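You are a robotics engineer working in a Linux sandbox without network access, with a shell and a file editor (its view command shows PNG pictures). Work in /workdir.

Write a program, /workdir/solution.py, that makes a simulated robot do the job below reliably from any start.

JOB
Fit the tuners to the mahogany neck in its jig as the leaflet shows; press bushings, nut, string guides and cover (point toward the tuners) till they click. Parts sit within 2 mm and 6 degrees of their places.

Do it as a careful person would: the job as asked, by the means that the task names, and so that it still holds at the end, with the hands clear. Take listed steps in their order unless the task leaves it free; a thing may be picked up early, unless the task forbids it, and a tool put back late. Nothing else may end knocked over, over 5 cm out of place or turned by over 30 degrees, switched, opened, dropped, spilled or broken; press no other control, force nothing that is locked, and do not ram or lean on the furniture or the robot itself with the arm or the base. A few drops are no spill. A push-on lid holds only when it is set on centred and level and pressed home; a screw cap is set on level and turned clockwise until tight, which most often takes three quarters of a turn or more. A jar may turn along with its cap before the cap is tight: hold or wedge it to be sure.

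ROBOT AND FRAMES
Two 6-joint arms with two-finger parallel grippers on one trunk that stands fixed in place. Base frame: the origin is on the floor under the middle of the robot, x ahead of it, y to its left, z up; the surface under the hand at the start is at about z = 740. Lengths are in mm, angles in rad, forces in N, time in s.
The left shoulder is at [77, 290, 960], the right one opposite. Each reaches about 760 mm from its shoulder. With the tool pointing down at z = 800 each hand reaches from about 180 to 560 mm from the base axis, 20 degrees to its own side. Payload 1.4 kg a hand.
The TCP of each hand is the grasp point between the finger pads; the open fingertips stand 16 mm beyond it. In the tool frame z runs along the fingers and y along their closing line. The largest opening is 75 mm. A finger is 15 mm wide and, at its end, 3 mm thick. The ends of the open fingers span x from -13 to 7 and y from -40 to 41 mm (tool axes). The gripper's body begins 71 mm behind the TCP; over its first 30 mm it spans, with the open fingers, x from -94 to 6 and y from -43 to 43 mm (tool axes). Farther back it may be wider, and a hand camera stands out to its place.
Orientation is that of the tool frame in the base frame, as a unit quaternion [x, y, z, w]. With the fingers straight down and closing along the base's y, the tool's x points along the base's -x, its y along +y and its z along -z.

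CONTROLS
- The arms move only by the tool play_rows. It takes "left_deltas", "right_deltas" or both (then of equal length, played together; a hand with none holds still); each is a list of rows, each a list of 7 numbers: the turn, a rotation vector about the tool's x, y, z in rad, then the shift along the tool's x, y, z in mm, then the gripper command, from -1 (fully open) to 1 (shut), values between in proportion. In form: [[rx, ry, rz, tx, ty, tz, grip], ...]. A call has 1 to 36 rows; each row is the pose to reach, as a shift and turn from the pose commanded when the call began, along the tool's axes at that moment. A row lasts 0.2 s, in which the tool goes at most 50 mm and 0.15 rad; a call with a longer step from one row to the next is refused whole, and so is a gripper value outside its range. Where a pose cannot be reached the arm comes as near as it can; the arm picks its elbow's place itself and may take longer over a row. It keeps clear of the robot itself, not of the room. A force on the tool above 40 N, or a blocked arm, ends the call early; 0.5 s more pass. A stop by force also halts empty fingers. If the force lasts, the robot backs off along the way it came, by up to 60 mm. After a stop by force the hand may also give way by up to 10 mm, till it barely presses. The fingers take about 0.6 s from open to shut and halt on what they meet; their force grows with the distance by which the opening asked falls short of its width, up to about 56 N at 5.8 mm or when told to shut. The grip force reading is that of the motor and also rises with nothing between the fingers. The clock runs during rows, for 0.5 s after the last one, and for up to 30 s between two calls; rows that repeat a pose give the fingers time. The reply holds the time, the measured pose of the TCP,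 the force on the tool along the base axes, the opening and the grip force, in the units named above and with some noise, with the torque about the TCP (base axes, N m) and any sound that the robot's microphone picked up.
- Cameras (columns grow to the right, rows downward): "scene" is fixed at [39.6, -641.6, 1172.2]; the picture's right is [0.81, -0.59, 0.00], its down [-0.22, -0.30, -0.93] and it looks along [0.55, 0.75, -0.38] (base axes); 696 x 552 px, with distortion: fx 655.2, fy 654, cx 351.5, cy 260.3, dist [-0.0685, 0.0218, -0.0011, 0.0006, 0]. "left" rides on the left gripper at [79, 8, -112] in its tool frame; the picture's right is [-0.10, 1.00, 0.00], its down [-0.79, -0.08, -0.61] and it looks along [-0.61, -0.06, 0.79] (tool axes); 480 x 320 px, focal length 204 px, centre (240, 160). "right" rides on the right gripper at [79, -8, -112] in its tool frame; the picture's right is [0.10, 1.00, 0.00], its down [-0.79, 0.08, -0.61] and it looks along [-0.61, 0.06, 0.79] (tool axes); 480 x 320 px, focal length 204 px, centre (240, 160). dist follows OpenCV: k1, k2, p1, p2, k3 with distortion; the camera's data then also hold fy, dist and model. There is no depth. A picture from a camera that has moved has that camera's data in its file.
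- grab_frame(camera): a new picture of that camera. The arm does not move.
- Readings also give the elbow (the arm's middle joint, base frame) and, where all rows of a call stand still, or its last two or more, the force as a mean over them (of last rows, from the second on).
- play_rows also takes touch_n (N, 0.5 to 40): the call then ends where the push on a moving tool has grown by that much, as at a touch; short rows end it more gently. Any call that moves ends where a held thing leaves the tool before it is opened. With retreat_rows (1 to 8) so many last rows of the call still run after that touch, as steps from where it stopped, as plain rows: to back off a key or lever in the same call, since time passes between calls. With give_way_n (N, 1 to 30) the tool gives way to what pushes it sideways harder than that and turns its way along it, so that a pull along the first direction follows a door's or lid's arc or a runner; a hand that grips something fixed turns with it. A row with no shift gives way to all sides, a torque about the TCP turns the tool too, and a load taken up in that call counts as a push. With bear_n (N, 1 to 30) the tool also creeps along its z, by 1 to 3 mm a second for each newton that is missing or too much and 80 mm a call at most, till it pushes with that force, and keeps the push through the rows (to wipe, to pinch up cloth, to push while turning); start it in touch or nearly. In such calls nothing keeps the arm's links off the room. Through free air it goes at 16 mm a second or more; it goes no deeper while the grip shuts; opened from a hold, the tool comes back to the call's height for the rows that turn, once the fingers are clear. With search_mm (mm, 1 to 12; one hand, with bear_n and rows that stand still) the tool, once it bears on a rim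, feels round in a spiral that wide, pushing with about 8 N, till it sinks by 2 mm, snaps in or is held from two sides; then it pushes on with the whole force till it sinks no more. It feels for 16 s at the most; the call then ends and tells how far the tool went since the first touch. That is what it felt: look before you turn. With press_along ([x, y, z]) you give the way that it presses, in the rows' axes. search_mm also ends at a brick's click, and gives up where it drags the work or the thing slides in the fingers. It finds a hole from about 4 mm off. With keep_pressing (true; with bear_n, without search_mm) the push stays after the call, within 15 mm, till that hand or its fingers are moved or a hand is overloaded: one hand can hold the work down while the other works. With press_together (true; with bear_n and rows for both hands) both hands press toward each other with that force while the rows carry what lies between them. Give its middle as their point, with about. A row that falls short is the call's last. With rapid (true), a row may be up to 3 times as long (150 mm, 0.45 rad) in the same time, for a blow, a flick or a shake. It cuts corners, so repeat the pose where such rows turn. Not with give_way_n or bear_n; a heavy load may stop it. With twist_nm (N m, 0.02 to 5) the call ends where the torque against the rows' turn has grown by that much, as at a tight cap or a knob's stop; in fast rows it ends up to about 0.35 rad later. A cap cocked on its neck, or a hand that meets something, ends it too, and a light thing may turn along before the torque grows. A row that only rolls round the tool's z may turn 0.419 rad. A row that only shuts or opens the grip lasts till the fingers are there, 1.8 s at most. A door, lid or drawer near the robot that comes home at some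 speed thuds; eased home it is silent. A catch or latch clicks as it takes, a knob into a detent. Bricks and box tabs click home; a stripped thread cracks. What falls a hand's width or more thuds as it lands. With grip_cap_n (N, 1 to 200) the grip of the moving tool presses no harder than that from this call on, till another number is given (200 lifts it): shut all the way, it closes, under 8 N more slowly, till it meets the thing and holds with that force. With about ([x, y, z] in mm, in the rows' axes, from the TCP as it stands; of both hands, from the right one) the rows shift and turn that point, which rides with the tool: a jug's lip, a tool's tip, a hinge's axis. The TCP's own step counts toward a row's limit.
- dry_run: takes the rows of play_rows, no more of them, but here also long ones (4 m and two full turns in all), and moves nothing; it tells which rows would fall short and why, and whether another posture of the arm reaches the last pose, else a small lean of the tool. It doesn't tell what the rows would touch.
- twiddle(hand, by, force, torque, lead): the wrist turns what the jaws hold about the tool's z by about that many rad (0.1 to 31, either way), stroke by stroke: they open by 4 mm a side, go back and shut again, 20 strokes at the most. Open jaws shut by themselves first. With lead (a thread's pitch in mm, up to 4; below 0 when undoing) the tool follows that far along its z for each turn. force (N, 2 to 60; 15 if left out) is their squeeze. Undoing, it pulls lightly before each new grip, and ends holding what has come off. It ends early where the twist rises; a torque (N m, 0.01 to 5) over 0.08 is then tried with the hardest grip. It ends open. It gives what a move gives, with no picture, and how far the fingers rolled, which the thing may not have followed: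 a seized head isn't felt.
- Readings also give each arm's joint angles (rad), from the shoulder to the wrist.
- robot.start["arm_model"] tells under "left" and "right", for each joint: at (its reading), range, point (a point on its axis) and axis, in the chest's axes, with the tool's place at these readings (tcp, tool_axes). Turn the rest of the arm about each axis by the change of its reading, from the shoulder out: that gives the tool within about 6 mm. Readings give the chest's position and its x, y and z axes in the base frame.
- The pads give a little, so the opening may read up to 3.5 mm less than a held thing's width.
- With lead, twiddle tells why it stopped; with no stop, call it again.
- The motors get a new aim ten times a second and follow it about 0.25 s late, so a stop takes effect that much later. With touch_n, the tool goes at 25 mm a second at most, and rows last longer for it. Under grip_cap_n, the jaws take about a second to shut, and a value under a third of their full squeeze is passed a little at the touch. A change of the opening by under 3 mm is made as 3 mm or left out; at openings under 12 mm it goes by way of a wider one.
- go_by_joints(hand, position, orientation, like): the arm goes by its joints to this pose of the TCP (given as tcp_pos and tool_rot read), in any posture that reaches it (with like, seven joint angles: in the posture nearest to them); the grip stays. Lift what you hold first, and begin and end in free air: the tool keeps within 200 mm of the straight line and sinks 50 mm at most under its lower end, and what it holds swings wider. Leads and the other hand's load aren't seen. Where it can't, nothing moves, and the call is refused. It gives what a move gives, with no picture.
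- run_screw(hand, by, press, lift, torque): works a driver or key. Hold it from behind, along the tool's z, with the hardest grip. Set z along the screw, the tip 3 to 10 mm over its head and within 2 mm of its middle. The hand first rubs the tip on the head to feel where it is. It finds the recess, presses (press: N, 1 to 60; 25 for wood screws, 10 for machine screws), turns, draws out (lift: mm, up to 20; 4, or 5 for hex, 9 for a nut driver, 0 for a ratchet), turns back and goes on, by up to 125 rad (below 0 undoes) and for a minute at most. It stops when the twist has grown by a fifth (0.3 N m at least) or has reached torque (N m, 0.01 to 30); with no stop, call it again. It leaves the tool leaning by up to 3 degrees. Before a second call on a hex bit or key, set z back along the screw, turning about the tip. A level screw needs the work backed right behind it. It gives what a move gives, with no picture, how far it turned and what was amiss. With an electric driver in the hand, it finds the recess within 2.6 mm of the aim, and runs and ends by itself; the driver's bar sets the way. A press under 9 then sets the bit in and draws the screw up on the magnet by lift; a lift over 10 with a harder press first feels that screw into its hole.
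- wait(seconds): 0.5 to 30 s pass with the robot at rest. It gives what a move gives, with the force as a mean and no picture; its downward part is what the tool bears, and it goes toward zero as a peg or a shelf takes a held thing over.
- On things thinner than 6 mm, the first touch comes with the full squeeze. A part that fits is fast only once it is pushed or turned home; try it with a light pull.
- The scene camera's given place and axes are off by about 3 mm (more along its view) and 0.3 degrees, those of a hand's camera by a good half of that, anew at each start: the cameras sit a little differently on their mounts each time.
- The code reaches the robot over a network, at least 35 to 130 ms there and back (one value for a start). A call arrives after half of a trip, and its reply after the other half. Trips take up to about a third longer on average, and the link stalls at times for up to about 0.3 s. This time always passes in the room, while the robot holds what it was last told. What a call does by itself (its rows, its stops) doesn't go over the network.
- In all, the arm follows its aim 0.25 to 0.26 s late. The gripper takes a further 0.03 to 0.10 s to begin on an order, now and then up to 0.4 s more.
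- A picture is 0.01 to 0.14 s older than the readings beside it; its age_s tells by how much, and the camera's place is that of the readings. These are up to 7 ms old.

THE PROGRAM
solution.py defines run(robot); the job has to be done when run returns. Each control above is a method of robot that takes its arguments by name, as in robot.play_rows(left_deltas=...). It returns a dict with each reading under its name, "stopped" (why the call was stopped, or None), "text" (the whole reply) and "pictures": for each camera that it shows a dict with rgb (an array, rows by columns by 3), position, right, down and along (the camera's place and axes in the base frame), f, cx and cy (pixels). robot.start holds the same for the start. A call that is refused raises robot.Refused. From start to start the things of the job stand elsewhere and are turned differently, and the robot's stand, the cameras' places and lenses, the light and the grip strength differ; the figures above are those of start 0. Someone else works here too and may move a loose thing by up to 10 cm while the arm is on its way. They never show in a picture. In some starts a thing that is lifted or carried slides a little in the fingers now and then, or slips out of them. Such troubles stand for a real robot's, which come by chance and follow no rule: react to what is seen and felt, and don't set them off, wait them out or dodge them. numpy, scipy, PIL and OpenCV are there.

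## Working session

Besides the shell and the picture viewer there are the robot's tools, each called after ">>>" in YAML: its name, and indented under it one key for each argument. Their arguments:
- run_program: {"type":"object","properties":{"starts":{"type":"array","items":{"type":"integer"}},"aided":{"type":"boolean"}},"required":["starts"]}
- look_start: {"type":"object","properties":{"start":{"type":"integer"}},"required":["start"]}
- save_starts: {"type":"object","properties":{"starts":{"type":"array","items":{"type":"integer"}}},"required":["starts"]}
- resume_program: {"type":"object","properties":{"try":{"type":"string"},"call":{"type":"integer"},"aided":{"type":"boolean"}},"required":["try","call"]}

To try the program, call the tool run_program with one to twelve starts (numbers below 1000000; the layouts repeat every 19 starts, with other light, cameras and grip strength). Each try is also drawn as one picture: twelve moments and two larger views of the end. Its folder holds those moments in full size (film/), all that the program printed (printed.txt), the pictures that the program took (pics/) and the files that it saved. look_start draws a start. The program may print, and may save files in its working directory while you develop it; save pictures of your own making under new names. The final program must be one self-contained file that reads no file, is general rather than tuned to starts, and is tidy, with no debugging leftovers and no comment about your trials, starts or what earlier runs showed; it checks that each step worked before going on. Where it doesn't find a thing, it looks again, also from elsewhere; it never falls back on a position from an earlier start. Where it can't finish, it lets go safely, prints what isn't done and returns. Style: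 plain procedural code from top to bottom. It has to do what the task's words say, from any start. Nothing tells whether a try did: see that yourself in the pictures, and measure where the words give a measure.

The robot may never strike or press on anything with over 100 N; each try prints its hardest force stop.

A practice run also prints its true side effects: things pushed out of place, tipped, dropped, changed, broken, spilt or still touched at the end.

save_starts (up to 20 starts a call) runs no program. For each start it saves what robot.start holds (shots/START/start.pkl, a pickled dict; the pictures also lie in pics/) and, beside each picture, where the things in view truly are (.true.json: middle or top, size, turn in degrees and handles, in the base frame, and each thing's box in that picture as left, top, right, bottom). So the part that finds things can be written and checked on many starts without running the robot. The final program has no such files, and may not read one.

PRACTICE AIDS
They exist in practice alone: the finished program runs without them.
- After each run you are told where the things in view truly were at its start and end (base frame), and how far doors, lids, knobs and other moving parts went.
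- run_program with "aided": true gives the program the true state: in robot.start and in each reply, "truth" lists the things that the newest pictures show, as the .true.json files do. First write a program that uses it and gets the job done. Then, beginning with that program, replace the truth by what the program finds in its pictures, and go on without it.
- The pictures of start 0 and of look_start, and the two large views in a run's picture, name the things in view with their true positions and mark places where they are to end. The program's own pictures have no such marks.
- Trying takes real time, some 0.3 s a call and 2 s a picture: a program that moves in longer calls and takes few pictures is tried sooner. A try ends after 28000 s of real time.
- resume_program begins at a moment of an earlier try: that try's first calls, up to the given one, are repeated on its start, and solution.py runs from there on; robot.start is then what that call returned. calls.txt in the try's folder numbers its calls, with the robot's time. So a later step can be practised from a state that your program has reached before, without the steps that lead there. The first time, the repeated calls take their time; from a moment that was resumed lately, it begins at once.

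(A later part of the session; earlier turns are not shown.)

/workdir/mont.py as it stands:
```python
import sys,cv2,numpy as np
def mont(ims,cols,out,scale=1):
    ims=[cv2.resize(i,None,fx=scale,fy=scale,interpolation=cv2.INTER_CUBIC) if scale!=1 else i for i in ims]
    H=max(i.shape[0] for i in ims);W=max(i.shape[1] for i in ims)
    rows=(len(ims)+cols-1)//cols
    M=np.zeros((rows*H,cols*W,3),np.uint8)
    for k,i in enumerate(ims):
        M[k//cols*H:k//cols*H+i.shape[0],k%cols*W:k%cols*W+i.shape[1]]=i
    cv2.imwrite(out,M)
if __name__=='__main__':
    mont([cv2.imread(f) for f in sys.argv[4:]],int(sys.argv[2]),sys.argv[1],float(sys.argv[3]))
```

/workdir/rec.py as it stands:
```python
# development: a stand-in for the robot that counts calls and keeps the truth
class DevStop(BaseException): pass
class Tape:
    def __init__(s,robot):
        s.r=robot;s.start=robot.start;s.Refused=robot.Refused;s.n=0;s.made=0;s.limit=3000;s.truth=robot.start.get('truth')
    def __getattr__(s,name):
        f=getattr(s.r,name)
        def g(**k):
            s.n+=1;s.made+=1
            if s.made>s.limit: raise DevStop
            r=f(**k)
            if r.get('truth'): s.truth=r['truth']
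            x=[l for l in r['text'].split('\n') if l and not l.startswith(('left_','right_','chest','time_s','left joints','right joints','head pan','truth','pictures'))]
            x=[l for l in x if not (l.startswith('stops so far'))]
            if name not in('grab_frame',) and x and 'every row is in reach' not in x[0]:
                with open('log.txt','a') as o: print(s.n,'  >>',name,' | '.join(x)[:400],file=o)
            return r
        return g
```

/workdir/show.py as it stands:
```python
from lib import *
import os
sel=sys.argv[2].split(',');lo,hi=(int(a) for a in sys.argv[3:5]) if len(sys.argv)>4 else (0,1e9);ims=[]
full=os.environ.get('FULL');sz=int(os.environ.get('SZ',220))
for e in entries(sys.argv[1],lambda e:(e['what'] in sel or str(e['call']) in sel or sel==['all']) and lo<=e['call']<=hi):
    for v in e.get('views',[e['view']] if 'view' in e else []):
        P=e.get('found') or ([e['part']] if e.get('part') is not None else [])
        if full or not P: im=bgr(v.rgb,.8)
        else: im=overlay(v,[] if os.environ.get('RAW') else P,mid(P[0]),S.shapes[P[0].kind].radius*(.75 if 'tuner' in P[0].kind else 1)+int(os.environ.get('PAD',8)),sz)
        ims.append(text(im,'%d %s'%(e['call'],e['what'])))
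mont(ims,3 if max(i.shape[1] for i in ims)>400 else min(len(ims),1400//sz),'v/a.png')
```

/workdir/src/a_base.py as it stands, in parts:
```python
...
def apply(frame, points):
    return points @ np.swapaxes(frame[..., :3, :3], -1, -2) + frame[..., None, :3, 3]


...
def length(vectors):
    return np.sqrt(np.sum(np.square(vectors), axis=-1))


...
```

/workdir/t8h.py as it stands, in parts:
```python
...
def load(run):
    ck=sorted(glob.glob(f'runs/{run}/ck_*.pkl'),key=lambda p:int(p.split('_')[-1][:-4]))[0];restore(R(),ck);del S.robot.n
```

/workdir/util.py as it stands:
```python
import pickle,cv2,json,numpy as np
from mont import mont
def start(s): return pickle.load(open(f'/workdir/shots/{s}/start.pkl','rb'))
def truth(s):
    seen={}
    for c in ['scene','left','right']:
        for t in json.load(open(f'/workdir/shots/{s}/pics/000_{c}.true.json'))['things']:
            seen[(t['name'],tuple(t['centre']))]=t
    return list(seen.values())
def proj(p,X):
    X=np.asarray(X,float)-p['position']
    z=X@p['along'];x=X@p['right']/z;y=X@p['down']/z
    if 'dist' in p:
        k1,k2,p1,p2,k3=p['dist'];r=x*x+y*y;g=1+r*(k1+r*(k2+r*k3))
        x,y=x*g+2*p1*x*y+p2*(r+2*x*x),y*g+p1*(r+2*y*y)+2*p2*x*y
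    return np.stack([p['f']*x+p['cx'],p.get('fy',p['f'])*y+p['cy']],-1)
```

```bash
cd /workdir && sed -n 8,22p src/h_handle.py; cat src/f_survey.py src/i_job.py src/z_run.py
```

```text
    local = apply(inverse(cameras), apply(frames, S.marks[::6, None, :3])[:, 0])
    x, y, depth = np.moveaxis(local, -1, 0)
    return np.sum((abs(x) < 1.1 * depth) & (y > -0.75 * depth) & (y < 0.2 * depth) & (depth < 300), 1)


def close_views(spot, radius, count=2, hands=HANDS):
    """Looks at a spot from near by, each time from another side."""
    choices = np.array([(yaw, pitch, distance) for yaw in np.arange(0, 360, 20) * DEG
                        for pitch in np.array([-10, 8, 22, 34]) * DEG for distance in (115, 135, 160, 190, 230) if distance > 3.5 * radius])
    rotations = np.array([pointing_down(yaw, pitch) for yaw, pitch, _ in choices])
    sights = rotations @ [-np.sin(0.24), 0, np.cos(0.24)]
    line = spot - sights[:, None] * np.arange(12, 90, 3.0)[:, None]
    over_shelf = spot + S.origin + sights * (SHELF[2] - spot[2]) / sights[:, 2:]
    blocked = 4 * np.any(ground_at(line) > line[..., 2] - 3, 1) + 12 * np.all(abs(over_shelf[:, :2]) < SHELF[:2] + radius / 2, 1)
    tools, costs = {}, {}


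# ---------------------------------------------------------------- getting to know the bench

def view_of(hand, target, distance, **options):
    tool, cost = viewpoint(hand, np.array(target, float), distance, **options)
    if np.isinf(cost):
        raise Setback(f"the {hand} camera can't get there")
    travel(hand, tool)
    return look(hand)


def nest_sides_found(view):
    """How many of the nest's sides lie in the picture just where they should."""
    marks = outline_marks("jig", "nest", rectangle(*SLABS["nest"][1:]), 4)
    error, found = match_marks(view, view.camera, marks[:, :3], marks[:, 3:6], marks, np.full(len(marks), 3.0))
    return sum(np.mean((found & (abs(error) < 1))[marks[:, 3:6] @ way > 0.9]) > 0.35 for way in (X, Y, -X, -Y))


def find_nest(hand, first):
    """Looks for the nest, centres the camera on it and ties the arm to the bench."""
    for guess in ((0, 0), (0, 0), (-100, -100), (-100, 100), (100, 100), (100, -100)):
        target = np.r_[guess, 762.0]
        for _ in range(4):
            travel(hand, viewpoint(hand, target, 290, steepness=15 * DEG)[0])
            view = snap(hand)
            middle = nest_in(view)
            if middle is None or length(middle[:2] - target[:2]) < 35:
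                break
            target[:2] = middle[:2]
        if middle is None:
            continue
        if first:
            S.origin = S.origin + middle
            view.camera = shifted(view.camera, -middle)
        saved = S.state.copy(), S.spread.copy(), dict(S.body)
        if nest_sides_found(anchor(view)) == 4:
            return view
        S.state, S.spread, S.body = saved
    raise Setback("the nest wasn't found")


def measure_fingers(hand):
    """Sees the fingers against the bench at three openings."""
    shots = []
    for width in (75, 45, 20):
        set_fingers(hand, width)
        shots.append((snap(hand), S.arm[hand].width))
    fit_fingers(hand, shots)


SURVEY = {"right": [(0, -110), (-130, -150), (-130, -270), (0, -260), (130, -270), (130, -140), (120, 20), (-130, -30)],
          "left": [(130, 130), (130, 300), (110, 460), (0, 480), (-130, 450), (-130, 330), (-130, 210), (-130, 90)]}
BENCH_AREAS = (((TABLE_FRONT, 80), (-90, 540)), ((TABLE_FRONT, 210), (-350, -90)))


def neck_pattern():
    """Points on and round the neck, and how each counts for mahogany, for rosewood and for a bright spot."""
    rows = [(x, y, HEAD_TOP, 0, 0, -3) for x, y in POSTS]
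    rows += [(0, y, FINGERBOARD_TOP, 0, 0, 3) for y in (187.5, 245.3, 297, 343, 452.5, 481.3, 506.5)]
    for side in (1, -1):
        for gap, sign in ((-12, 0.5), (-4, 1), (4, -0.7), (12, -0.4)):
            rows += [(side * (x + gap), y, HEAD_TOP, sign, 0, 0) for x, y in HEAD_SIDE[1:]]
            rows += [(side * 12, -68 - gap, HEAD_TOP, sign, 0, 0)]
            rows += [(side * (neck_half_width(y) + gap), y, FINGERBOARD_TOP, 0, sign, 0) for y in np.linspace(115, 535, 12)]
            rows += [(side * 12, y, FINGERBOARD_TOP, 0, sign, 0) for y in (NUT_EDGE - gap, NECK_END + gap)]
    return np.array(rows)


def neck_signs(view):
    """Where a picture shows mahogany, rosewood and bright spots, with a blank margin round it."""
    tone = cv2.GaussianBlur(view.tone, (0, 0), 1.2)
    woods = [np.exp(-np.sum(((tone - mean) / [0.08, 0.06, 0.8]) ** 2, -1) / 2) - 0.25 for mean in ((0.65, 0, -0.2), (0.34, 0.12, -0.45))]
    spots = np.clip(3 * (tone[..., 2] - cv2.GaussianBlur(tone[..., 2], (0, 0), 6)), -1, 1)
    return np.pad(np.dstack([*woods, spots]) * (view.mask == 0)[..., None], ((20, 20), (20, 20), (0, 0))).astype(np.float32)


def find_neck(views, centre, shifts, turns):
    """Finds the neck, whose middle is within so much of a centre, by narrowing a cloud of guesses down."""
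    pattern, signs, chance = neck_pattern(), [neck_signs(view) for view in views], np.random.default_rng(S.setbacks)
    guesses = np.c_[chance.triangular(-1, 0, 1, (16000, 3)) * turns, chance.uniform(-1, 1, (16000, 3)) * shifts]
    for blur in (12, 10, 8, 6, 5, 4, 4, 3, 3, 2, 2, 1.5, 1.5, 1, 1):
        frames = pose(turn(guesses[:, :3]), centre + guesses[:, 3:]) @ pose(position=-NECK_BALANCE * Y)
        places, score = apply(frames, pattern[:, :3]).astype(np.float32), 0
        for view, sign in zip(views, signs):
            pixels, depth = project(view.camera, places)
            score = score + np.einsum("nij,ij,ni->n", sample(cv2.GaussianBlur(sign, (0, 0), blur), pixels + 20), pattern[:, 3:], depth > 20)
        best = guesses[np.argsort(-score)[:40]]
        guesses = np.tile(best, (40, 1)) + 0.5 * (best[chance.integers(40, size=1600)] - best[chance.integers(40, size=1600)])
        guesses += chance.normal(size=guesses.shape) * blur * [0.001, 0.02, 0.001, 0.3, 0.6, 0.5]
        guesses = np.clip(guesses, -np.r_[turns, shifts], np.r_[turns, shifts])
    expect_body("neck", frames[score.argmax()], np.minimum([0.005, 0.03, 0.006, 1.5, 1.5, 1.5], np.r_[turns, shifts]), NECK_BALANCE * Y)


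def survey():
    """Ties both arms to the bench, and finds the neck and the loose parts."""
    S.parts, S.cradle, S.neck_known, views = [], None, False, []
    forget()
    expect_bench()
    for hand in ("right", "left"):
        views.append(find_nest(hand, hand == "right"))
        measure_fingers(hand)
        views += [view_of(hand, (x, y, 750), 210) for x, y in SURVEY[hand]]
    views = [view for view in views if view.matches > 40]
    find_neck(views, (135, 250, 764), (60, 60, 1), (0.002, 0.005, 0.1))
    S.cradle, S.neck_known, S.marks = S.body["neck"], True, np.vstack([bench_marks(), neck_marks()])
    map_ground()
    for area in BENCH_AREAS:
        S.parts += find_parts(views, area, known=S.parts)
    note("survey", views=views, found=S.parts)


def overview(targets, distance):
    """Pictures of these places on the bench, each by the hand that gets there most easily."""
    costs = [{hand: viewpoint(hand, np.r_[target, 750.0], distance)[1] + 0.004 * length(target + S.origin[:2] - [200, 300 * SIDE[hand]])
              for hand in HANDS} for target in targets]
    views = []
    for hand in sorted(HANDS, key=lambda each: each != S.active):
        for target, cost in zip(targets, costs):
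            tool = viewpoint(hand, np.r_[target, 750.0], distance)[0]
            if hand == min(cost, key=cost.get) and cost[hand] < np.inf and can_reach(hand, [tool]):
                travel(hand, tool)
                views.append(look(hand))
    return views


def recount(views, area):
    """Strikes off the loose parts that have left an area, and adds those that are new in it."""
    map_ground()
    for part in [part for part in S.parts if not part.fitted and not part.lodged]:
        showing = views_on(views, middle_of(part))
        if showing and all(low < at < high for at, (low, high) in zip(middle_of(part), area)):
            seen = refit(part.kind, showing, part.frame, np.diag([0.01, 0.01, 0.02, 1, 1, 0.1]))
            if seen.colour < 0.1:
                S.parts.remove(part)
    found = find_parts(views, area, known=S.parts)
    S.parts += found
    note("recount", views=views, found=found)


def loose_parts(kind):
    return [part for part in S.parts if part.kind == kind and not part.fitted]


def take_stock(kind):
    """Looks round the place where a part went missing; if none of this kind is at hand, at those like it, and then all over."""
    if S.missed_at is not None:
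        x, y = np.clip(S.missed_at[:2], [-90, -280], [110, 480])
        S.missed_at = None
        corners = [(x + i * 55, y + j * 55) for i, j in ((-1, -1), (1, -1), (1, 1), (-1, 1))]
        recount(overview(np.array(corners), 210), ((max(x - 140, TABLE_FRONT), min(x + 140, 215)), (max(y - 140, -400), min(y + 140, 620))))
    while kind and not loose_parts(kind):
        alike = [part for part in S.parts if S.shapes[part.kind].colour == S.shapes[kind].colour
                 and not (part.fitted or part.lodged or part.inspected)]
        if not alike:
            break
        look_closer(min(alike, key=lambda part: part.edges))
    if kind and not loose_parts(kind):
        S.searches += 1
        targets = np.array(SURVEY["right"] + SURVEY["left"] + [(0, 0), (0, 160), (0, 320)]) + 45 * np.sin(S.searches * np.array([2.1, 1.3]))
        views = overview(targets, 190)
        S.parts = [part for part in S.parts if part.fitted or part.lodged]
        recount(views, ((TABLE_FRONT, 215), (-400, 620)))


# ---------------------------------------------------------------- the tuners

POCKET_FLOOR, POCKET_DEPTH = 759.3, 5.7
TUNER_LIMITS = (2.4, -2.0, 2.0, 4.5 * DEG)


def tuner_place(x, y):
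    return "far tuner" if x > 0 else "near tuner", S.body["jig"] @ pose(turn(Z * np.pi * (x < 0)), (x, y, POCKET_FLOOR))


def part_at(kind, goal):
    """The part of this kind that is fitted at a goal, or None."""
    return next((part for part in S.parts if part.fitted and part.kind == kind and length(part.frame[:3, 3] - goal[:3, 3]) < 12), None)


def seat_tuner(x, y):
    part = found_in_place(*tuner_place(x, y), POCKET_DEPTH)
    if part is None:
        hand = fetch(*tuner_place(x, y))
        hold_over(hand, tuner_place(x, y)[1][None], POCKET_DEPTH + 7)
        goal = tuner_place(x, y)[1]
        lower_into(hand, goal, POCKET_DEPTH)
        bring(hand, goal, 1.5, 0.7, 2)
        part = let_go(hand)
        disturb("jig", [0, 0, 0.0005, 0.2, 0.2, 0], 240 * Y)
    confirm(part, tuner_place(x, y)[1], POCKET_DEPTH, *TUNER_LIMITS)


def seat_tuners():
    """Fills the nest, the far row first, until a look at it shows all six tuners in place."""
    for _ in range(4):
        for x, y in sorted(POSTS, key=lambda post: -post[0]):
            if not part_at(*tuner_place(x, y)):
                accomplish("a tuner", tuner_place(x, y)[0], seat_tuner, x, y)
        map_obstacles()
        views = close_views(S.body["jig"][:3, 3] + 775 * Z, 50, 3)
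        for x, y in POSTS:
            part = part_at(*tuner_place(x, y))
            seen = refit(part.kind, views, part.frame, np.diag([0.02, 0.02, 0.05, 1, 1, 0.5]), star([0, 0, 0, 1.5, 1.5, 0]))
            note("seated", part=seen, off=twist_between(tuner_place(x, y)[1], seen.frame))
            part.fitted = is_there(seen) and sits_well(seen.frame, tuner_place(x, y)[1], False, *TUNER_LIMITS)
            part.frame, part.lodged = seen.frame, is_there(seen) and not part.fitted
        if all(part_at(*tuner_place(x, y)) for x, y in POSTS):
            return
    raise Setback("the tuners don't stay in the nest")


# ---------------------------------------------------------------- the job

def free_hands():
    """Leaves both hands open and up, setting down what they still hold."""
    for hand, arm in S.arm.items():
        if arm.held and arm.held.kind == "neck":
            put_neck_down()
        elif arm.held:
            rise(hand)
            set_aside(hand)
        if arm.grip > 0.6:
            set_fingers(hand, 22)
        rise(hand)


def accomplish(task, kind, step, *details):
    """Takes a step of the job, and takes it afresh after each setback."""
    outer = S.setbacks
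    for S.setbacks in range(14):
        try:
            free_hands()
            take_stock(kind)
            step(*details)
            S.setbacks = outer
            checkpoint(task)
            return
        except (Setback, S.robot.Refused) as trouble:
            print(f"{task}: {trouble}")
            note("setback", trouble=str(trouble))
    raise Setback(f"{task} didn't work out")


PUSH_FITS = [*(("bushing", (x, y, 8.1)) for x, y in POSTS), ("nut", (0, 103.3, 20)), ("cover", (0, 74, 7.9)),
             *(("guide", (x, y, 7.6)) for x, y in GUIDE_HOLES)]


def do_job():
    if not S.neck_known:
        accomplish("the survey", None, survey)
    if not getattr(S, "mounted", False):
        seat_tuners()
        accomplish("the neck", None, mount_neck)
        neck_is_mounted()
        S.mounted = True
        checkpoint("mounted")
    for kind, place in PUSH_FITS:
        if not part_at(kind, on_neck(*place)):
            accomplish(f"a {kind}", kind, fit_part, kind, place, S.clicks)
    see_neck()
    print("neck", neck_is_down(), neck_offsets(neck_goal()).round(1).tolist())


def run(robot):
    begin(robot)
    work()


def work():
    try:
        do_job()
    except Setback as trouble:
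        print(f"Not done: {trouble}")
    for hand in HANDS:
        park(hand)
```

```bash
cd /workdir && cat src/j_neck.py src/k_fit.py
```

```text
# ---------------------------------------------------------------- the neck

NECK_WEIGHT, NECK_LEVEL, POST_TOP = 4.0, 770.3, 796.6
NECK_SEARCH = [(60, -330), (-60, -330), (-60, -170), (60, -170), (60, 0), (-60, 0), (-60, 200), (60, 200)]


def neck_grip(start, goal):
    """The left tool's pose on the neck; it leans toward the robot as far as the reach demands."""
    choices = np.array([(yaw, pitch, lean) for yaw in (-90, 90) for pitch in range(-20, 31, 5) for lean in range(0, 37, 3)]) * DEG
    grips = np.array([pose(turn(-Y * lean) @ pointing_down(yaw, pitch), (0, NECK_BALANCE, 16 + 7 * lean)) for yaw, pitch, lean in choices])
    grips[:, 2, 3] += np.clip(TABLE + 4 - apply(start, NECK_BALANCE * Y[None])[0, 2], 0, 3)
    costs = 8 * choices[:, 2] ** 2 + 3 * (choices[:, 1] - 0.1) ** 2
    for frame, weight in ((start, 0.3), (shifted(start, 45 * Z), 0.3), (goal, 1), (shifted(goal, 45 * Z), 0.3)):
        costs += weight * (reach_cost("left", frame @ grips) + body_cost(frame @ grips))
    if costs.min() == np.inf:
        raise Setback("the neck is out of reach")
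    note("neckgrip", choice=choices[costs.argmin()] / DEG, cost=costs.min())
    return grips[costs.argmin()]


def neck_goal(lift=0.0):
    return S.body["jig"] @ pose(position=(NECK_LEVEL + lift) * Z)


def neck_offsets(goal):
    """How far the neck's head, its middle and its heel are from where this pose has them."""
    points = np.outer([0, NECK_BALANCE, NECK_END], Y)
    return apply(S.body["neck"], points) - apply(goal, points)


def neck_is_down():
    """Whether the neck lies true; the margin kept for errors of measurement shrinks with each setback."""
    (head, middle, _), across = neck_offsets(neck_goal()), min(1.3 + 0.2 * S.setbacks, 1.9)
    return max(length(head[:2]), length(middle[:2])) < across and max(abs(head[2]), abs(middle[2])) < 1.5


def neck_is_on_posts():
    head = neck_offsets(neck_goal())[0]
    return length(head[:2]) < 4 and head[2] < POST_TOP - NECK_LEVEL - 3.5


def see_neck():
    """Measures where the neck lies, by views of its head, its middle and its heel; seeks it if it has moved."""
    known = S.body["neck"]
    for sought in (False, True):
        if sought:
            x, y = apply(known, NECK_BALANCE * Y[None])[0, :2]
            targets = [(np.clip(x + i, -110, 130), np.clip(y + j, -250, 480)) for i, j in NECK_SEARCH]
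            find_neck(overview(np.array(targets), 250), (x, y, 765), (110, 110, 25), (0.07, 0.5, 0.5))
        disturb("neck", [0.003, 0.02, 0.005, 1.5, 1.5, 1], NECK_BALANCE * Y)
        disturb("jig", [0, 0, 0.001, 0.4, 0.4, 0], 240 * Y)
        views = overview(apply(S.body["neck"], np.outer([-45, 60, 250, 490], Y))[:, :2], 210)
        note("neck", views=views, off=list(neck_offsets(neck_goal())), neck=dg(S.body["neck"]), truth_=trf("mahog", 0))
        if sum(view.neck_matches for view in views) > 70 * len(views) > 0:
            return
    S.body["neck"] = known
    raise Setback("the neck isn't to be found")


def see_carried_neck(hands, doubt=1.0):
    """Measures how the neck hangs in the left hand, whose arm flexes under the load."""
    arm, state, part = S.arm["left"], ARM_STATE["left"], BODY_STATE["neck"]
    S.body["neck"] = tool_pose("left") @ arm.held.frame
    S.spread[state, state][-6:, -6:] += np.diag(2 * doubt * REMAINDER) ** 2
    modes, carried = error_modes("left", arm.reading, arm.angles, arm.slack), np.eye(STATE_SIZE)
    modes[3:] += np.cross(modes[:3].T, S.body["neck"][:3, 3] - tool_pose("left")[:3, 3]).T
    carried[part], carried[part, state] = 0, modes
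    S.spread = carried @ S.spread @ carried.T
    disturb("neck", [0.02, 0.015 * doubt, 0.002 * doubt, 0.4 * doubt, 2.5, 0.4 * doubt], NECK_BALANCE * Y)
    views = [look(hand) for hand in hands]
    note("carried", views=views, off=list(neck_offsets(neck_goal())), roll=dg(S.body["neck"])[1] / DEG)
    arm.held.frame = inverse(tool_pose("left")) @ S.body["neck"]


def steer_neck(frame):
    held = S.arm["left"].held
    nudge("left", frame @ inverse(held.frame), (held.frame @ [0, 80, 0, 1])[:3], [170, 60, 200])


def grasp_neck():
    arm, grip = S.arm["left"], neck_grip(S.body["neck"], neck_goal())
    tool = S.body["neck"] @ grip
    arm.grip = 1 - 70 / 37.5
    travel("left", shifted(tool, -45 * tool[:3, 2]))
    disturb("neck", [0.001, 0.005, 0.001, 1, 1, 0.3], NECK_BALANCE * Y)
    if look("left").neck_matches < 25:
        raise Setback("the neck isn't where it was")
    tool = S.body["neck"] @ grip
    glide("left", shifted(tool, -12 * tool[:3, 2]), 8)
    settle("left", tool, 1.5, 2, 4, np.zeros(3), pace=5)
    miss = miss_of("left", tool, np.zeros(3))
    if length(miss) > 6:
        raise Setback("the fingers don't get down beside the neck")
    set_fingers("left", 0)
    note("shut", miss=twist_between(tool, tool_pose("left")), width=arm.width)
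    arm.held = Record(kind="neck", frame=inverse(tool_pose("left")) @ S.body["neck"], width=48)
    check_grip("left")
    see_carried_neck(["left"], 3)
    bear("left", NECK_WEIGHT)
    see_carried_neck(["left"], 2)


def release_neck(frame):
    """Lets the neck down the last bit to this pose, and takes the hand off it."""
    steer_neck(shifted(frame, -Z))
    S.body["neck"] = frame
    bear("left", 0.0)
    S.arm["left"].held = None
    set_fingers("left", 66)
    tool = tool_pose("left")
    glide("left", shifted(tool, -45 * tool[:3, 2]), 8)


def carry_neck(frame, pace):
    if glide("left", frame @ inverse(S.arm["left"].held.frame), pace)["stopped"]:
        raise Setback("the neck met something on its way")
    see_carried_neck(["left"], 2)


def carry_neck_over(frame):
    """Lifts the neck clear of the posts, levels it and brings it over this pose."""
    middle, goal = (apply(each, NECK_BALANCE * Y[None])[0] for each in (S.body["neck"], frame))
    carry_neck(shifted(S.body["neck"], max(POST_TOP + 4 - middle[2], 8) * Z), 6)
    carry_neck(shifted(frame, np.r_[0.85 * (middle - goal)[:2], POST_TOP + 20 - goal[2]]), 8)
    carry_neck(shifted(frame, (POST_TOP + 18 - goal[2]) * Z), 10)


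def put_neck_down():
    """Lets go of the neck where it is safe: on the posts if it is on them, or else on its cradle."""
    see_carried_neck(["left"], 2)
    frame = neck_goal() if neck_is_on_posts() else S.cradle
    if frame is S.cradle:
        carry_neck_over(frame)
    for lift in (10, 3, 3):
        steer_neck(shifted(frame, lift * Z))
        see_carried_neck(["left"])
    release_neck(frame)


def lower_neck():
    """Steers the carried neck, watched by the right camera, over the posts and down on them."""
    clear, waited = POST_TOP - NECK_LEVEL, 0
    travel("right", viewpoint("right", neck_goal(clear + 10)[:3, 3], 200, steepness=17 * DEG)[0])
    for _ in range(90):
        see_carried_neck(HANDS)
        head, middle, heel = neck_offsets(neck_goal())
        astray = max(length(head[:2]), abs(middle[0]) / 1.4) - 0.07 * waited
        if neck_is_on_posts():
            lift = max(head[2] - 9, 3)
            if head[2] < 5.5 and heel[2] < 6 and astray < 0.6:
                return
        elif astray < (0.9 if head[2] > clear + 1.5 else 1.6) and head[2] < clear + 7 and middle[2] > clear - 1.5:
            lift, waited = clear - 7, -1
        else:
            lift = clear + 4
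        waited += lift in (3, clear + 4) or waited < 0
        steer_neck(neck_goal(lift))
    raise Setback("the neck won't go down over the posts")


def mount_neck():
    """Puts the neck on the tuners' posts, or sets it straight if it is on them."""
    see_neck()
    if S.setbacks and not neck_is_on_posts():
        if abs(neck_offsets(neck_goal())[0, 0]) < 95:
            grasp_neck()
            put_neck_down()
            see_neck()
        seat_tuners()
    if not neck_is_down():
        grasp_neck()
        if not neck_is_on_posts():
            carry_neck_over(neck_goal())
        lower_neck()
        release_neck(neck_goal())
        see_neck()
    if not neck_is_down():
        raise Setback("the neck doesn't lie true")


# ---------------------------------------------------------------- the push fits

def neck_is_mounted():
    """Drops the landmarks that the neck now hides, and takes the tuners to stand in its holes."""
    points = S.marks[:, :3]
    hidden_now = (S.marks[:, 16] == list(BODY_STATE).index("jig")) & (points[:, 2] > 760)
    S.marks = S.marks[~hidden_now]
    for part in S.parts:
        if part.fitted:
            x, y = min(POSTS, key=lambda post: length(part.frame[:2, 3] - post))
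            part.frame[:2, 3] = apply(S.body["neck"], np.array([[x, y, 0.0]]))[0, :2]


def on_neck(x, y, z):
    return S.body["neck"] @ pose(position=(x, y, z))


# For each push fit: how far above home the part first meets its place, how far above home it is let go
# (0 if it is pressed home while held), the height of the face to press on, and the fingers' opening for that.
FITS = {"bushing": Record(entry=18.2, release=4.5, face=9.0, opening=9.0),
        "nut": Record(entry=6.0, release=0.0, face=9.6, opening=0.0),
        "cover": Record(entry=6.1, release=3.0, face=8.95, opening=0.0),
        "guide": Record(entry=6.4, release=0.0, face=15.8, opening=0.0)}
FORCES = (5, 10, 15, 20, 24, 28, 31, 34)


def pressing_poses(top):
    """Tool poses with the fingertips' flat ends or their lowest edge on a point, and where that point is in the tool."""
    yaws, pitches = np.array([(yaw, pitch) for yaw in range(0, 360, 10) for pitch in (0, *range(10, 41, 5))]).T * DEG
    rotations = np.array([pointing_down(yaw, pitch) for yaw, pitch in zip(yaws, pitches)])
    tips = np.outer(np.where(pitches > 0, 5.8, 0.5), X) + 16.3 * Z
    return pose(rotations, top - np.einsum("nij,nj->ni", rotations, tips)), tips


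def press_home(part):
    """Presses on a part that stands in its place until it clicks, with the hand turned another way each time."""
    fit, clicks, tried = FITS[part.kind], S.clicks, []
    for _ in range(8):
        map_obstacles(part)
        local = inverse(S.body["neck"]) @ part.frame
        tools, tips = pressing_poses((part.frame @ [0, 0, fit.face, 1])[:3])
        costs = {hand: pose_cost(hand, tools, fit.opening) - 0.5 * (hand == S.active) for hand in HANDS}
        for hand, tool in tried:
            costs[hand] += 1.5 * np.exp(-(length(tools[:, :3, 0] - tool[:3, 0]) / 0.6) ** 2)
        hand = min(HANDS, key=lambda each: costs[each].min())
        tool, edge = tools[costs[hand].argmin()], tips[costs[hand].argmin()]
        tried.append((hand, tool))
        note("pressplan", hand=hand, cost=costs[hand].min(), yaw=costs[hand].argmin() // 8 * 10, pitch=costs[hand].argmin() % 8 * 5 + 5)
        S.arm[hand].grip = 1 - 25 / 37.5
        travel(hand, shifted(tool, 24 * Z))
        set_fingers(hand, fit.opening)
        settle(hand, shifted(tool, 12 * Z), 1.5, 2, 3, edge, pace=5)
        look(hand)
        tool = shifted(tool, (S.body["neck"] @ local - part.frame)[:3, 3])
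        for _ in range(3):
            settle(hand, shifted(tool, 3.5 * Z), 0.7, 1.5, 4, edge)
            settle(hand, tool, 0, 0, 1, edge)
            if length(miss_of(hand, tool, edge)[:2]) < 1.1:
                break
        note("touch", view=look(hand), part=part, miss=miss_of(hand, tool, edge))
        press(hand, edge, FORCES)
        glide(hand, shifted(tool, 22 * Z), 6)
        set_fingers(hand, 25)
        jolt()
        if S.clicks > clicks:
            return
    part.fitted, part.lodged = False, True
    raise Setback(f"the {part.kind} doesn't click")


def jolt():
    """Allows that a press has shifted the neck and the jig a little."""
    for name in ("neck", "jig"):
        disturb(name, [0, 0, 0.001, 0.4, 0.4, 0], 240 * Y)


def insert(kind, place):
    """Brings a loose part to its place on the neck and lets it go there, pressed home if the grip allows."""
    fit = FITS[kind]
    hand = fetch(kind, shifted(on_neck(*place), fit.release * Z))
    goal = hold_over(hand, equal_goals(kind, shifted(on_neck(*place), fit.release * Z)), fit.entry - fit.release + 7)
    goal = pose(goal[:3, :3], on_neck(*place)[:3, 3])
    depth = min(6, fit.entry - fit.release)
    lower_into(hand, shifted(goal, (fit.entry - depth) * Z), depth)
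    bring(hand, shifted(goal, fit.release * Z), 3, 1.5, 2)
    if not fit.release:
        note("inhand", view=look(hand), part=Record(kind=kind, frame=tool_pose(hand) @ S.arm[hand].held.frame))
        press(hand, (S.arm[hand].held.frame @ [0, 0, fit.face / 2, 1])[:3], FORCES)
    jolt()
    return let_go(hand)


def fit_part(kind, place, clicks):
    """Puts a part in its place on the neck and presses it until there has been one click more than so many.

    A part that has clicked is fast in the neck and is not touched again.
    """
    if S.clicks == clicks:
        part = found_in_place(kind, on_neck(*place), 3.5) or insert(kind, place)
    if S.clicks == clicks:
        confirm(part, on_neck(*place), 3.0, 2.2, -1.5, 4.5, 10 * DEG)
        press_home(part)
    part = new_part(kind, on_neck(*place), edges=1.0)
    part.fitted = True
    S.parts = [each for each in S.parts if each.fitted or distance_to(part, middle_of(each)) > 2.5] + [part]
    drop_covered_marks(part)


def drop_covered_marks(part):
    """Drops the neck's landmarks under a fitted part."""
    hull = apply(inverse(S.body["neck"]) @ part.frame, S.shapes[part.kind].hull)[:, :2]
    covered = np.all((S.marks[:, :2] > hull.min(0) - 1.5) & (S.marks[:, :2] < hull.max(0) + 1.5), 1)
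    S.marks = S.marks[~(covered & (S.marks[:, 16] == list(BODY_STATE).index("neck")))]
```

```bash
cd /workdir && cat > t15.py <<'E'
import pickle, numpy as np, collections,re
from lib import *
D=[]
for s in (2,21,40):
    d=pickle.load(open(f'runs/048_start{s}/body.pkl','rb'))
    print(s,len(d))
    D+= [(s,)+tuple(x) for x in d]
print(D[0])
c=collections.Counter()
for s,h,T,way,lines in D:
    c[re.sub(r'[-\d.]+','N',' | '.join(lines))[:200]]+=1
for k,v in c.most_common(20): print(v,k)
E
python t15.py; cat solution.py | head -60
```

```text
2 380
21 380
40 380
(2, 'left', array([[  0.75,   0.54,   0.37, 281.2 ],
       [  0.07,  -0.63,   0.77, 225.5 ],
       [  0.65,  -0.56,  -0.51, 758.96],
       [  0.  ,   0.  ,   0.  ,   1.  ]]), array([[[ -0.87,   0.48,  -0.09, 309.22],
        [  0.46,   0.87,   0.19, 250.47],
        [  0.17,   0.13,  -0.98, 837.19],
        [  0.  ,   0.  ,   0.  ,   1.  ]],

       [[ -0.51,   0.85,  -0.1 , 295.46],
        [  0.76,   0.5 ,   0.41, 252.15],
        [  0.39,   0.14,  -0.91, 808.04],
        [  0.  ,   0.  ,   0.  ,   1.  ]],

       [[ -0.02,   1.  ,  -0.01, 288.88],
        [  0.8 ,   0.02,   0.6 , 250.48],
        [  0.6 ,   0.  ,  -0.8 , 787.84],
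        [  0.  ,   0.  ,   0.  ,   1.  ]],

       [[  0.46,   0.88,   0.15, 286.03],
        [  0.55,  -0.41,   0.73, 241.5 ],
        [  0.7 ,  -0.25,  -0.67, 772.82],
        [  0.  ,   0.  ,   0.  ,   1.  ]]]), ["left hand would fall short: row 5 (row 5: the arm would meet the robot's body; short by 3.0 mm and 0.087 rad; no clear posture reaches the last pose from here; it does with the tool turned by [0.192, 0.017, 0.175] rad about the base axes)"])
703 every row is in reach
134 right hand would fall short: row N (row N: the arm would meet the robot's body; short by N mm and N rad; no clear posture reaches the last pose from here; it does with the tool turned by [N, N, N] rad
130 left hand would fall short: row N (row N: the arm would meet the robot's body; short by N mm and N rad; no clear posture reaches the last pose from here; it does with the tool turned by [N, N, N] rad 
61 left hand would fall short: row N (row N: the arm would meet the robot's body; short by N mm and N rad; no clear posture reaches the last pose from here)
53 right hand would fall short: row N (row N: the arm would meet the robot's body; short by N mm and N rad; no clear posture reaches the last pose from here)
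16 right hand would fall short: row N, N (row N: the arm would meet the robot's body; short by N mm and N rad; no clear posture reaches the last pose from here)
16 right hand would fall short: row N, N (row N: the arm would meet the robot's body; short by N mm and N rad; no clear posture reaches the last pose from here; it does with the tool turned by [N, N, N] 
9 left hand would fall short: row N, N (row N: the arm would meet the robot's body; short by N mm and N rad; no clear posture reaches the last pose from here; it does with the tool turned by [N, N, N] r
7 left hand would fall short: row N, N (row N: the arm would meet the robot's body; short by N mm and N rad; no clear posture reaches the last pose from here)
4 left hand would fall short: row N (row N: the arm would meet the robot's body; short by N mm and N rad; another posture of the arm reaches the last pose)
3 left hand would fall short: row N, N, N (row N: the arm would meet the robot's body; short by N mm and N rad; no clear posture reaches the last pose from here; it does with the tool turned by [N, N, N
3 right hand would fall short: row N (row N: the arm would meet the robot's body; short by N mm and N rad; another posture of the arm reaches the last pose)
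1 right hand would fall short: row N, N, N (row N: the arm would meet the robot's body; short by N mm and N rad; no clear posture reaches the last pose from here; it does with the tool turned by [N, N, 
import os;os.environ['OMP_NUM_THREADS']='1';os.environ['OPENBLAS_NUM_THREADS']='1'
import sys;sys.path.insert(0,'/workdir')
from lib import *
from rec import Tape,DevStop
def run(robot):
    robot=Tape(robot);t0=time.time()
    try:
        begin(robot);S.parts=[]
        rng=np.random.default_rng(int(robot.start['right_tcp_pos'][0]*10));out=[]
        for hand in HANDS: 
            S.active=hand;park(hand)
        for hand in HANDS:
            sweep(hand,pose(pointing_down(0),(330,250*SIDE[hand],880)-S.origin));arm=S.arm[hand];n=0
            while n<190:
                T=pose(pointing_down(rng.uniform(-np.pi,np.pi),0),(rng.uniform(150,300),rng.uniform(-150,520)*SIDE[hand],rng.uniform(745,880)))
                T=twisted(T,np.r_[rng.normal(size=2)*.4,0,0,0,0]);B=shifted(T,-S.origin)[None]
                if not reach_cost(hand,B)[0]<3 or not (.01<body_cost(B)[0]<20 or (body_cost(B)[0]<20 and rng.random()<.25)): continue
                end=joint_angles(hand,T);way=np.array([joint_axes(hand,a)[2] for a in np.linspace(arm.angles,end,6)[1:-1]])
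                start=with_lag(hand,arm.reading,arm.angles,arm.lag)
                r=robot.dry_run(**{hand+'_deltas':rows_for(hand,start,[*way,T])});n+=1
                out.append((hand,T,way,extra(r)))
            park(hand)
        pickle.dump(out,open('body.pkl','wb'))

    except (Setback,DevStop) as e: print('STOP',repr(e))
    finally: savelog();print(robot.n,'%.0fs'%(time.time()-t0))
```

```bash
cd /workdir && cat > t15.py <<'E'
import pickle, numpy as np, collections,re
from lib import *
from scipy.optimize import least_squares
D=[]
for s in (2,21,40):
    d=pickle.load(open(f'runs/048_start{s}/body.pkl','rb'))
    D+= [(s,)+tuple(x) for x in d]
T=np.array([d[2] for d in D]); H=np.array([SIDE[d[1]] for d in D])
bad=np.array([('row 5' in ' '.join(d[4])) or ', 5 (' in ' '.join(d[4]) for d in D])
short=np.array([float(re.search(r'short by ([\d.]+) mm',' '.join(d[4])).group(1)) if 'short by' in ' '.join(d[4]) else 0 for d in D])
def room(T):
    balls = np.array([(x, k * y, z, radius) for x, y, z, radius in ((-86, 52, -69, 31), (99, 10, -129, 17), (-16, 30, -49, 53)) for k in (1, -1)])
    points = apply(T, balls[:, :3])
    points[..., 1] = abs(points[..., 1])
    beyond = points - [143, 418, 863]
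    return (length(np.maximum(beyond, 0)) + np.minimum(beyond.max(-1), 0) - balls[:, 3]).min(-1)
r=room(T)
for lo,hi in zip([-40,-18,-12,-6,0,4,8,12,16,30,60],[-18,-12,-6,0,4,8,12,16,30,60,300]):
    m=(r>=lo)&(r<hi); print(lo,hi,m.sum(),bad[m].mean().round(2) if m.any() else '', [round(bad[m&(np.array([d[0] for d in D])==s)].mean(),2) for s in (2,21,40)] if m.any() else '')
pickle.dump((T,H,bad,short,np.array([d[0] for d in D])),open('body48.pkl','wb'))
for i in np.nonzero(bad&(r>14))[0][:25]: print(D[i][0],D[i][1],T[i][:3,3].round(),T[i][:3,2].round(2),T[i][:3,0].round(2),r[i].round(),short[i])
E
python t15.py 2>&1 | grep -v Warn
```

```text
-40 -18 0  
-18 -12 133 0.98 [np.float64(0.97), np.float64(0.96), np.float64(1.0)]
-12 -6 151 0.87 [np.float64(0.82), np.float64(0.86), np.float64(0.92)]
-6 0 147 0.65 [np.float64(0.63), np.float64(0.65), np.float64(0.66)]
0 4 94 0.43 [np.float64(0.36), np.float64(0.4), np.float64(0.52)]
4 8 83 0.22 [np.float64(0.19), np.float64(0.14), np.float64(0.32)]
8 12 90 0.16 [np.float64(0.11), np.float64(0.12), np.float64(0.23)]
12 16 73 0.07 [np.float64(0.07), np.float64(0.05), np.float64(0.08)]
16 30 79 0.05 [np.float64(0.04), np.float64(0.14), np.float64(0.0)]
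30 60 156 0.0 [np.float64(0.0), np.float64(0.0), np.float64(0.0)]
60 300 134 0.0 [np.float64(0.0), np.float64(0.0), np.float64(0.0)]
2 left [174. 450. 841.] [-0.33 -0.38 -0.86] [-0.93  0.27  0.24] 15.0 6.0
2 left [214. 378. 876.] [ 0.31  0.5  -0.81] [-0.56 -0.6  -0.58] 24.0 3.0
2 right [ 234. -259.  872.] [ 0.58  0.41 -0.7 ] [-0.73 -0.11 -0.67] 14.0 20.0
21 left [193. 306. 871.] [ 0.09 -0.02 -1.  ] [-0.88 -0.48 -0.07] 19.0 29.0
21 left [196. 326. 779.] [-0.8  -0.24 -0.55] [ 0.27 -0.96  0.03] 19.0 3.0
21 right [ 212. -261.  843.] [ 0.33  0.07 -0.94] [-0.93 -0.14 -0.33] 18.0 19.0
21 right [ 178. -371.  769.] [-0.71 -0.29 -0.64] [-0.59  0.74  0.33] 14.0 16.0
40 right [ 182. -406.  873.] [ 0.22 -0.26 -0.94] [-0.72  0.6  -0.34] 14.0 19.0
```

```bash
cd /workdir && cat > t16.py <<'E'
import pickle, numpy as np
from scipy.optimize import minimize
T,H,bad,short,st=pickle.load(open('body48.pkl','rb'))
def room(p,T,n):
    box=p[:3]; b=p[3:].reshape(n,4)
    balls=np.vstack([b,b*[1,-1,1,1]])
    pts=np.einsum('nij,kj->nki',T[:,:3,:3],balls[:,:3])+T[:,None,:3,3]
    pts[...,1]=abs(pts[...,1]); be=pts-box
    d=np.linalg.norm(np.maximum(be,0),axis=-1)+np.minimum(be.max(-1),0)-balls[:,3]
    return d
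def loss(p,n,s,p0):
    d=room(p,T,n); r=-np.log(np.exp(-np.clip(d,-60,200)/1.5).sum(1))*1.5
    y=np.where(bad,-1,1)
    return np.logaddexp(0,-y*r/s).sum()+1e-4*np.sum((p-p0)**2)
rng=np.random.default_rng(0)
base=[(-86, 52, -69, 31), (99, 10, -129, 17), (-16, 30, -49, 53)]
best=None
for extra in ([],[(-43,0,-167,45)],[(-43,0,-167,45),(0,35,5,15)],[(-43,0,-167,45),(0,35,5,15),(-40,0,-110,50)]):
    p0=np.r_[143,418,863,np.ravel(base+extra)].astype(float);n=3+len(extra);p=p0
    for s in (5,3,2):
        p=minimize(loss,p,args=(n,s,p0),method='L-BFGS-B',options=dict(maxiter=150)).x
    r=room(p,T,n).min(1)
    print(n,loss(p,n,2,p0).round(1),((r<0)!=bad).sum(),p[:3].round(),p[3:].reshape(n,4).round().tolist())
    print('  ',[ (lo,round(float(bad[(r>=lo)&(r<lo+4)].mean()),2)) for lo in range(-16,20,4)])
E
time python t16.py
```

```text
3 367.1 124 [146. 428. 857.] [[-62.0, 35.0, -76.0, 49.0], [84.0, 5.0, -128.0, 28.0], [-13.0, 26.0, -26.0, 45.0]]
   [(-16, 0.97), (-12, 0.93), (-8, 0.81), (-4, 0.59), (0, 0.46), (4, 0.14), (8, 0.04), (12, 0.1), (16, 0.0)]
4 363.4 125 [146. 428. 856.] [[-61.0, 35.0, -76.0, 50.0], [88.0, 7.0, -124.0, 23.0], [-13.0, 26.0, -26.0, 45.0], [-33.0, 0.0, -175.0, 33.0]]
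   [(-16, 0.99), (-12, 0.91), (-8, 0.82), (-4, 0.59), (0, 0.47), (4, 0.13), (8, 0.04), (12, 0.1), (16, 0.03)]
5 256.2 80 [157. 435. 865.] [[-81.0, 42.0, -68.0, 22.0], [87.0, 4.0, -123.0, 14.0], [-19.0, 29.0, -57.0, 39.0], [-46.0, -0.0, -166.0, 26.0], [-6.0, 32.0, -7.0, 18.0]]
   [(-16, 1.0), (-12, 0.97), (-8, 0.9), (-4, 0.7), (0, 0.27), (4, 0.09), (8, 0.05), (12, 0.02), (16, 0.02)]
6 254.6 83 [157. 435. 865.] [[-83.0, 44.0, -66.0, 21.0], [87.0, 4.0, -123.0, 14.0], [-19.0, 29.0, -57.0, 39.0], [-35.0, 0.0, -172.0, 22.0], [-6.0, 32.0, -7.0, 18.0], [-51.0, -0.0, -110.0, 39.0]]
   [(-16, 1.0), (-12, 0.97), (-8, 0.9), (-4, 0.68), (0, 0.31), (4, 0.09), (8, 0.05), (12, 0.02), (16, 0.02)]
real	1m37.105s
user	2m46.736s
sys	0m11.828s
```

```bash
cd /workdir && cat t2.py t8h.py; cat lib.py | head -80
```

```text
from show import *
class R: start={};Refused=Exception
for ck in sys.argv[1:]:
  restore(R(),'runs/%s.pkl'%ck);del S.robot.n;print(ck,S.origin)
  S.parts=[p for p in S.parts if p.frame[0,3]>-210]
  S.body['neck']=pose(position=770.3*Z)
  G={'bushing':(21,40,12.6),'guide':(19,70.2,9.6),'nut':(0,103.3,22),'cover':(0,74,10.9)}
  for p in S.parts:
    if p.fitted or p.kind not in G or p.kind=='bushing': continue
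    if not S.shapes[p.kind].spins: p.frame=upright_spin(p.frame)
    map_obstacles(p);goal=S.body['neck']@pose(position=G[p.kind])
    print(p.kind,p.frame[:3,3].round(),'t%.0f'%tilt(p),'az %.0f'%np.degrees(np.arctan2(p.frame[1,2],p.frame[0,2])),'lift %.1f'%resting_lift(S.shapes[p.kind],p.frame))
    for h in HANDS:
        c=pick_costs(h,p);f=finishing_costs(h,p.kind,goal);k=(c+f).argmin();g=S.grips[p.kind]
        T=p.frame@g.tools[k]
        print('   ',h,'pick min %.1f fin min %.1f direct %.1f = %.1f+%.1f (grip %.1f) w %.0f pitch %.0f'%(c.min(),f.min(),c[k]+f[k],c[k],f[k],g.costs[k],g.widths[k],np.degrees(np.arctan2(-T[2,0],-T[2,2]))))
from lib import *
class R: start=None
def load(run):
    ck=sorted(glob.glob(f'runs/{run}/ck_*.pkl'),key=lambda p:int(p.split('_')[-1][:-4]))[0];restore(R(),ck);del S.robot.n
# development: loads the source parts into this namespace
import glob,pickle,sys,time
for f in sorted(glob.glob('/workdir/src/*.py')): exec(compile(open(f).read(),f,'exec'))
from mont import mont
from util import start,truth
np.set_printoptions(precision=2,suppress=True,linewidth=180)
def bgr(v,gamma=1): return np.ascontiguousarray((np.clip(v[:,:,::-1]/255.,0,1)**gamma*255).astype(np.uint8))
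def replay(path,each=None):
    D=pickle.load(open(path,'rb'));cur={}
    begin(Record(start=D['start'],grab_frame=lambda camera:{'pictures':{camera:cur['p']}}));expect_bench();V=[];first=True
    for h in HANDS[::-1]:
        cur['p']=D['start']['pictures'][h];v=snap(h);n=nest_in(v)
        try: fit_fingers(h,[(v,S.arm[h].width)])
        except Setback as e: print(e)
        if n is None: print('no nest',h);continue
        if first: S.origin=S.origin+n;v=snap(h);first=False
        anchor(v);V.append(v);v.tag='start';v.k=-1
    if each: each()
    for k,e in enumerate(D['log']):
        if e['cam']=='scene': continue
        take_readings(e['read']);cur['p']=e['pic'];v=look(e['cam']);v.tag=e['tag'];v.k=k;v.truth=e['truth'];V.append(v)
    return V
def draw(v,pts,col=(0,0,255),im=None,sc=1):
    if im is None: im=cv2.resize(bgr(v.rgb),None,fx=sc,fy=sc,interpolation=cv2.INTER_CUBIC)
    uv,z=project(v.camera,pts)
    for u,w in (uv[z>20]+.5)*sc-.5:
        if abs(u)+abs(w)<1e4: cv2.circle(im,(int(round(u)),int(round(w))),0 if sc<3 else 1,col,-1)
    return im
def markpts():
    F=np.array([S.body[n] for n in BODY_STATE])[S.marks[:,16].astype(int)]
    return np.einsum('nij,nj->ni',F[:,:3,:3],S.marks[:,:3])+F[:,:3,3]
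def ortho(V,x0,x1,y0,y1,z,sc,F=np.eye(4),pw=6):
    # picture right = +y, down = +x (so that it is seen from above, unmirrored)
    gy,gx=np.meshgrid(np.arange(y0,y1,1/sc),np.arange(x0,x1,1/sc));P=apply(F,np.stack([gx,gy,gx*0+z],-1).reshape(-1,3)).reshape(gx.shape+(3,));A=0;W=1e-30
    for v in V:
        if v.matches<60: continue
        uv,d=project(v.camera,P);ok=(d>20)&(uv[...,0]>0)&(uv[...,0]<479)&(uv[...,1]>0)&(uv[...,1]<319)
        uv=uv.astype('f4');ok&=cv2.remap(v.mask,uv,None,0)==0
        w=ok*((v.camera[2,3]-P[...,2])/np.maximum(d,20)**3*1e4)**pw
        A=A+cv2.remap(v.rgb,uv,None,cv2.INTER_CUBIC)*w[...,None];W=W+w
    return A/W[...,None]
def grid(im,x0,y0,sc,step=10):
    for k in range(int(np.ceil(y0/step)),int((y0+im.shape[1]/sc)/step)+1):
        u=int(round((k*step-y0)*sc));cv2.line(im,(u,0),(u,8),(0,255,255));cv2.putText(im,str(k*step),(u-10,20),0,.4,(0,255,255))
        for j in range(int(np.ceil(x0/step)),int((x0+im.shape[0]/sc)/step)+1):
            w=int(round((j*step-x0)*sc));cv2.drawMarker(im,(u,w),(0,255,255),0,3)
            cv2.putText(im,str(j*step),(2,w+4),0,.4,(0,255,255))
    return im
def slim(v): return Record(**{**vars(v),'rgb':v.rgb.astype(np.uint8),'tone':None,'mat':S.arm[v.hand].mat if not hasattr(v,'mat') else v.mat})
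def fat(v):
    rgb=v.rgb.astype('f4');l=np.log(rgb+2)
    return Record(**{**vars(v),'rgb':rgb,'tone':np.dstack([l[...,0]-l[...,1],l[...,2]-l[...,1],l[...,1]])-v.mat})
def extra(r): return [l for l in r['text'].split('\n') if not l.startswith(('left_','right_','chest','time_s','left joints','right joints','head pan','truth'))]
def overlay(v,parts,c,half,out=200):
    uv,d=project(v.camera,np.array(c,float));r=half*204/d;k=out/(2*r);A=np.array([[k,0,out/2-.5-k*uv[0]],[0,k,out/2-.5-k*uv[1]]])
    im=cv2.warpAffine(bgr(v.rgb,.8),A,(out,out),flags=cv2.INTER_CUBIC)
    for p in parts:
        P=visible_edges(S.shapes[p.kind],p.frame[None],v,110)[0][0]
        for u,w in project(v.camera,P)[0]*k+A[:,2]:
            if 0<=u<out-1 and 0<=w<out-1: im[int(w+.5),int(u+.5)]=(255,0,255)
    return im
def mid(p):
    C=np.vstack([b.corners for b in S.shapes[p.kind].solids]);return apply(p.frame,((C.min(0)+C.max(0))/2)[None])[0]
def dg(T): return np.r_[turn_of(T),T[:3,3]]
def tilt(p): return np.degrees(np.arccos(np.clip(p.frame[2,2],-1,1)))
def text(im,t): cv2.putText(im,t,(2,12),0,.42,(0,255,255));return im
LOG=[]
def note(what,**k):
    if not hasattr(S.robot,'n'): return
    def sl(v):
        v=slim(v);v.maps=v.slopes=None;v.rgb=cv2.imencode('.png',v.rgb)[1];v.mask=cv2.imencode('.png',v.mask)[1];return v
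    e=dict(what=what,call=S.robot.n,**k)
    if 'view' in e: e['view']=sl(e['view'])
    if 'views' in e: e['views']=[sl(v) for v in e['views']]
    for n in ('part',):
        if n in e and e[n] is not None: e[n]=Record(**vars(e[n]))
    if 'found' in e: e['found']=[Record(**vars(p)) for p in e['found']]
    if what not in('settle','nudge','press'): e['truth']=S.robot.truth;e['body']=dict(S.body)
    if what not in('settle','nudge','press'):
        with open('notes.pkls','ab') as o: pickle.dump(e,o)
```

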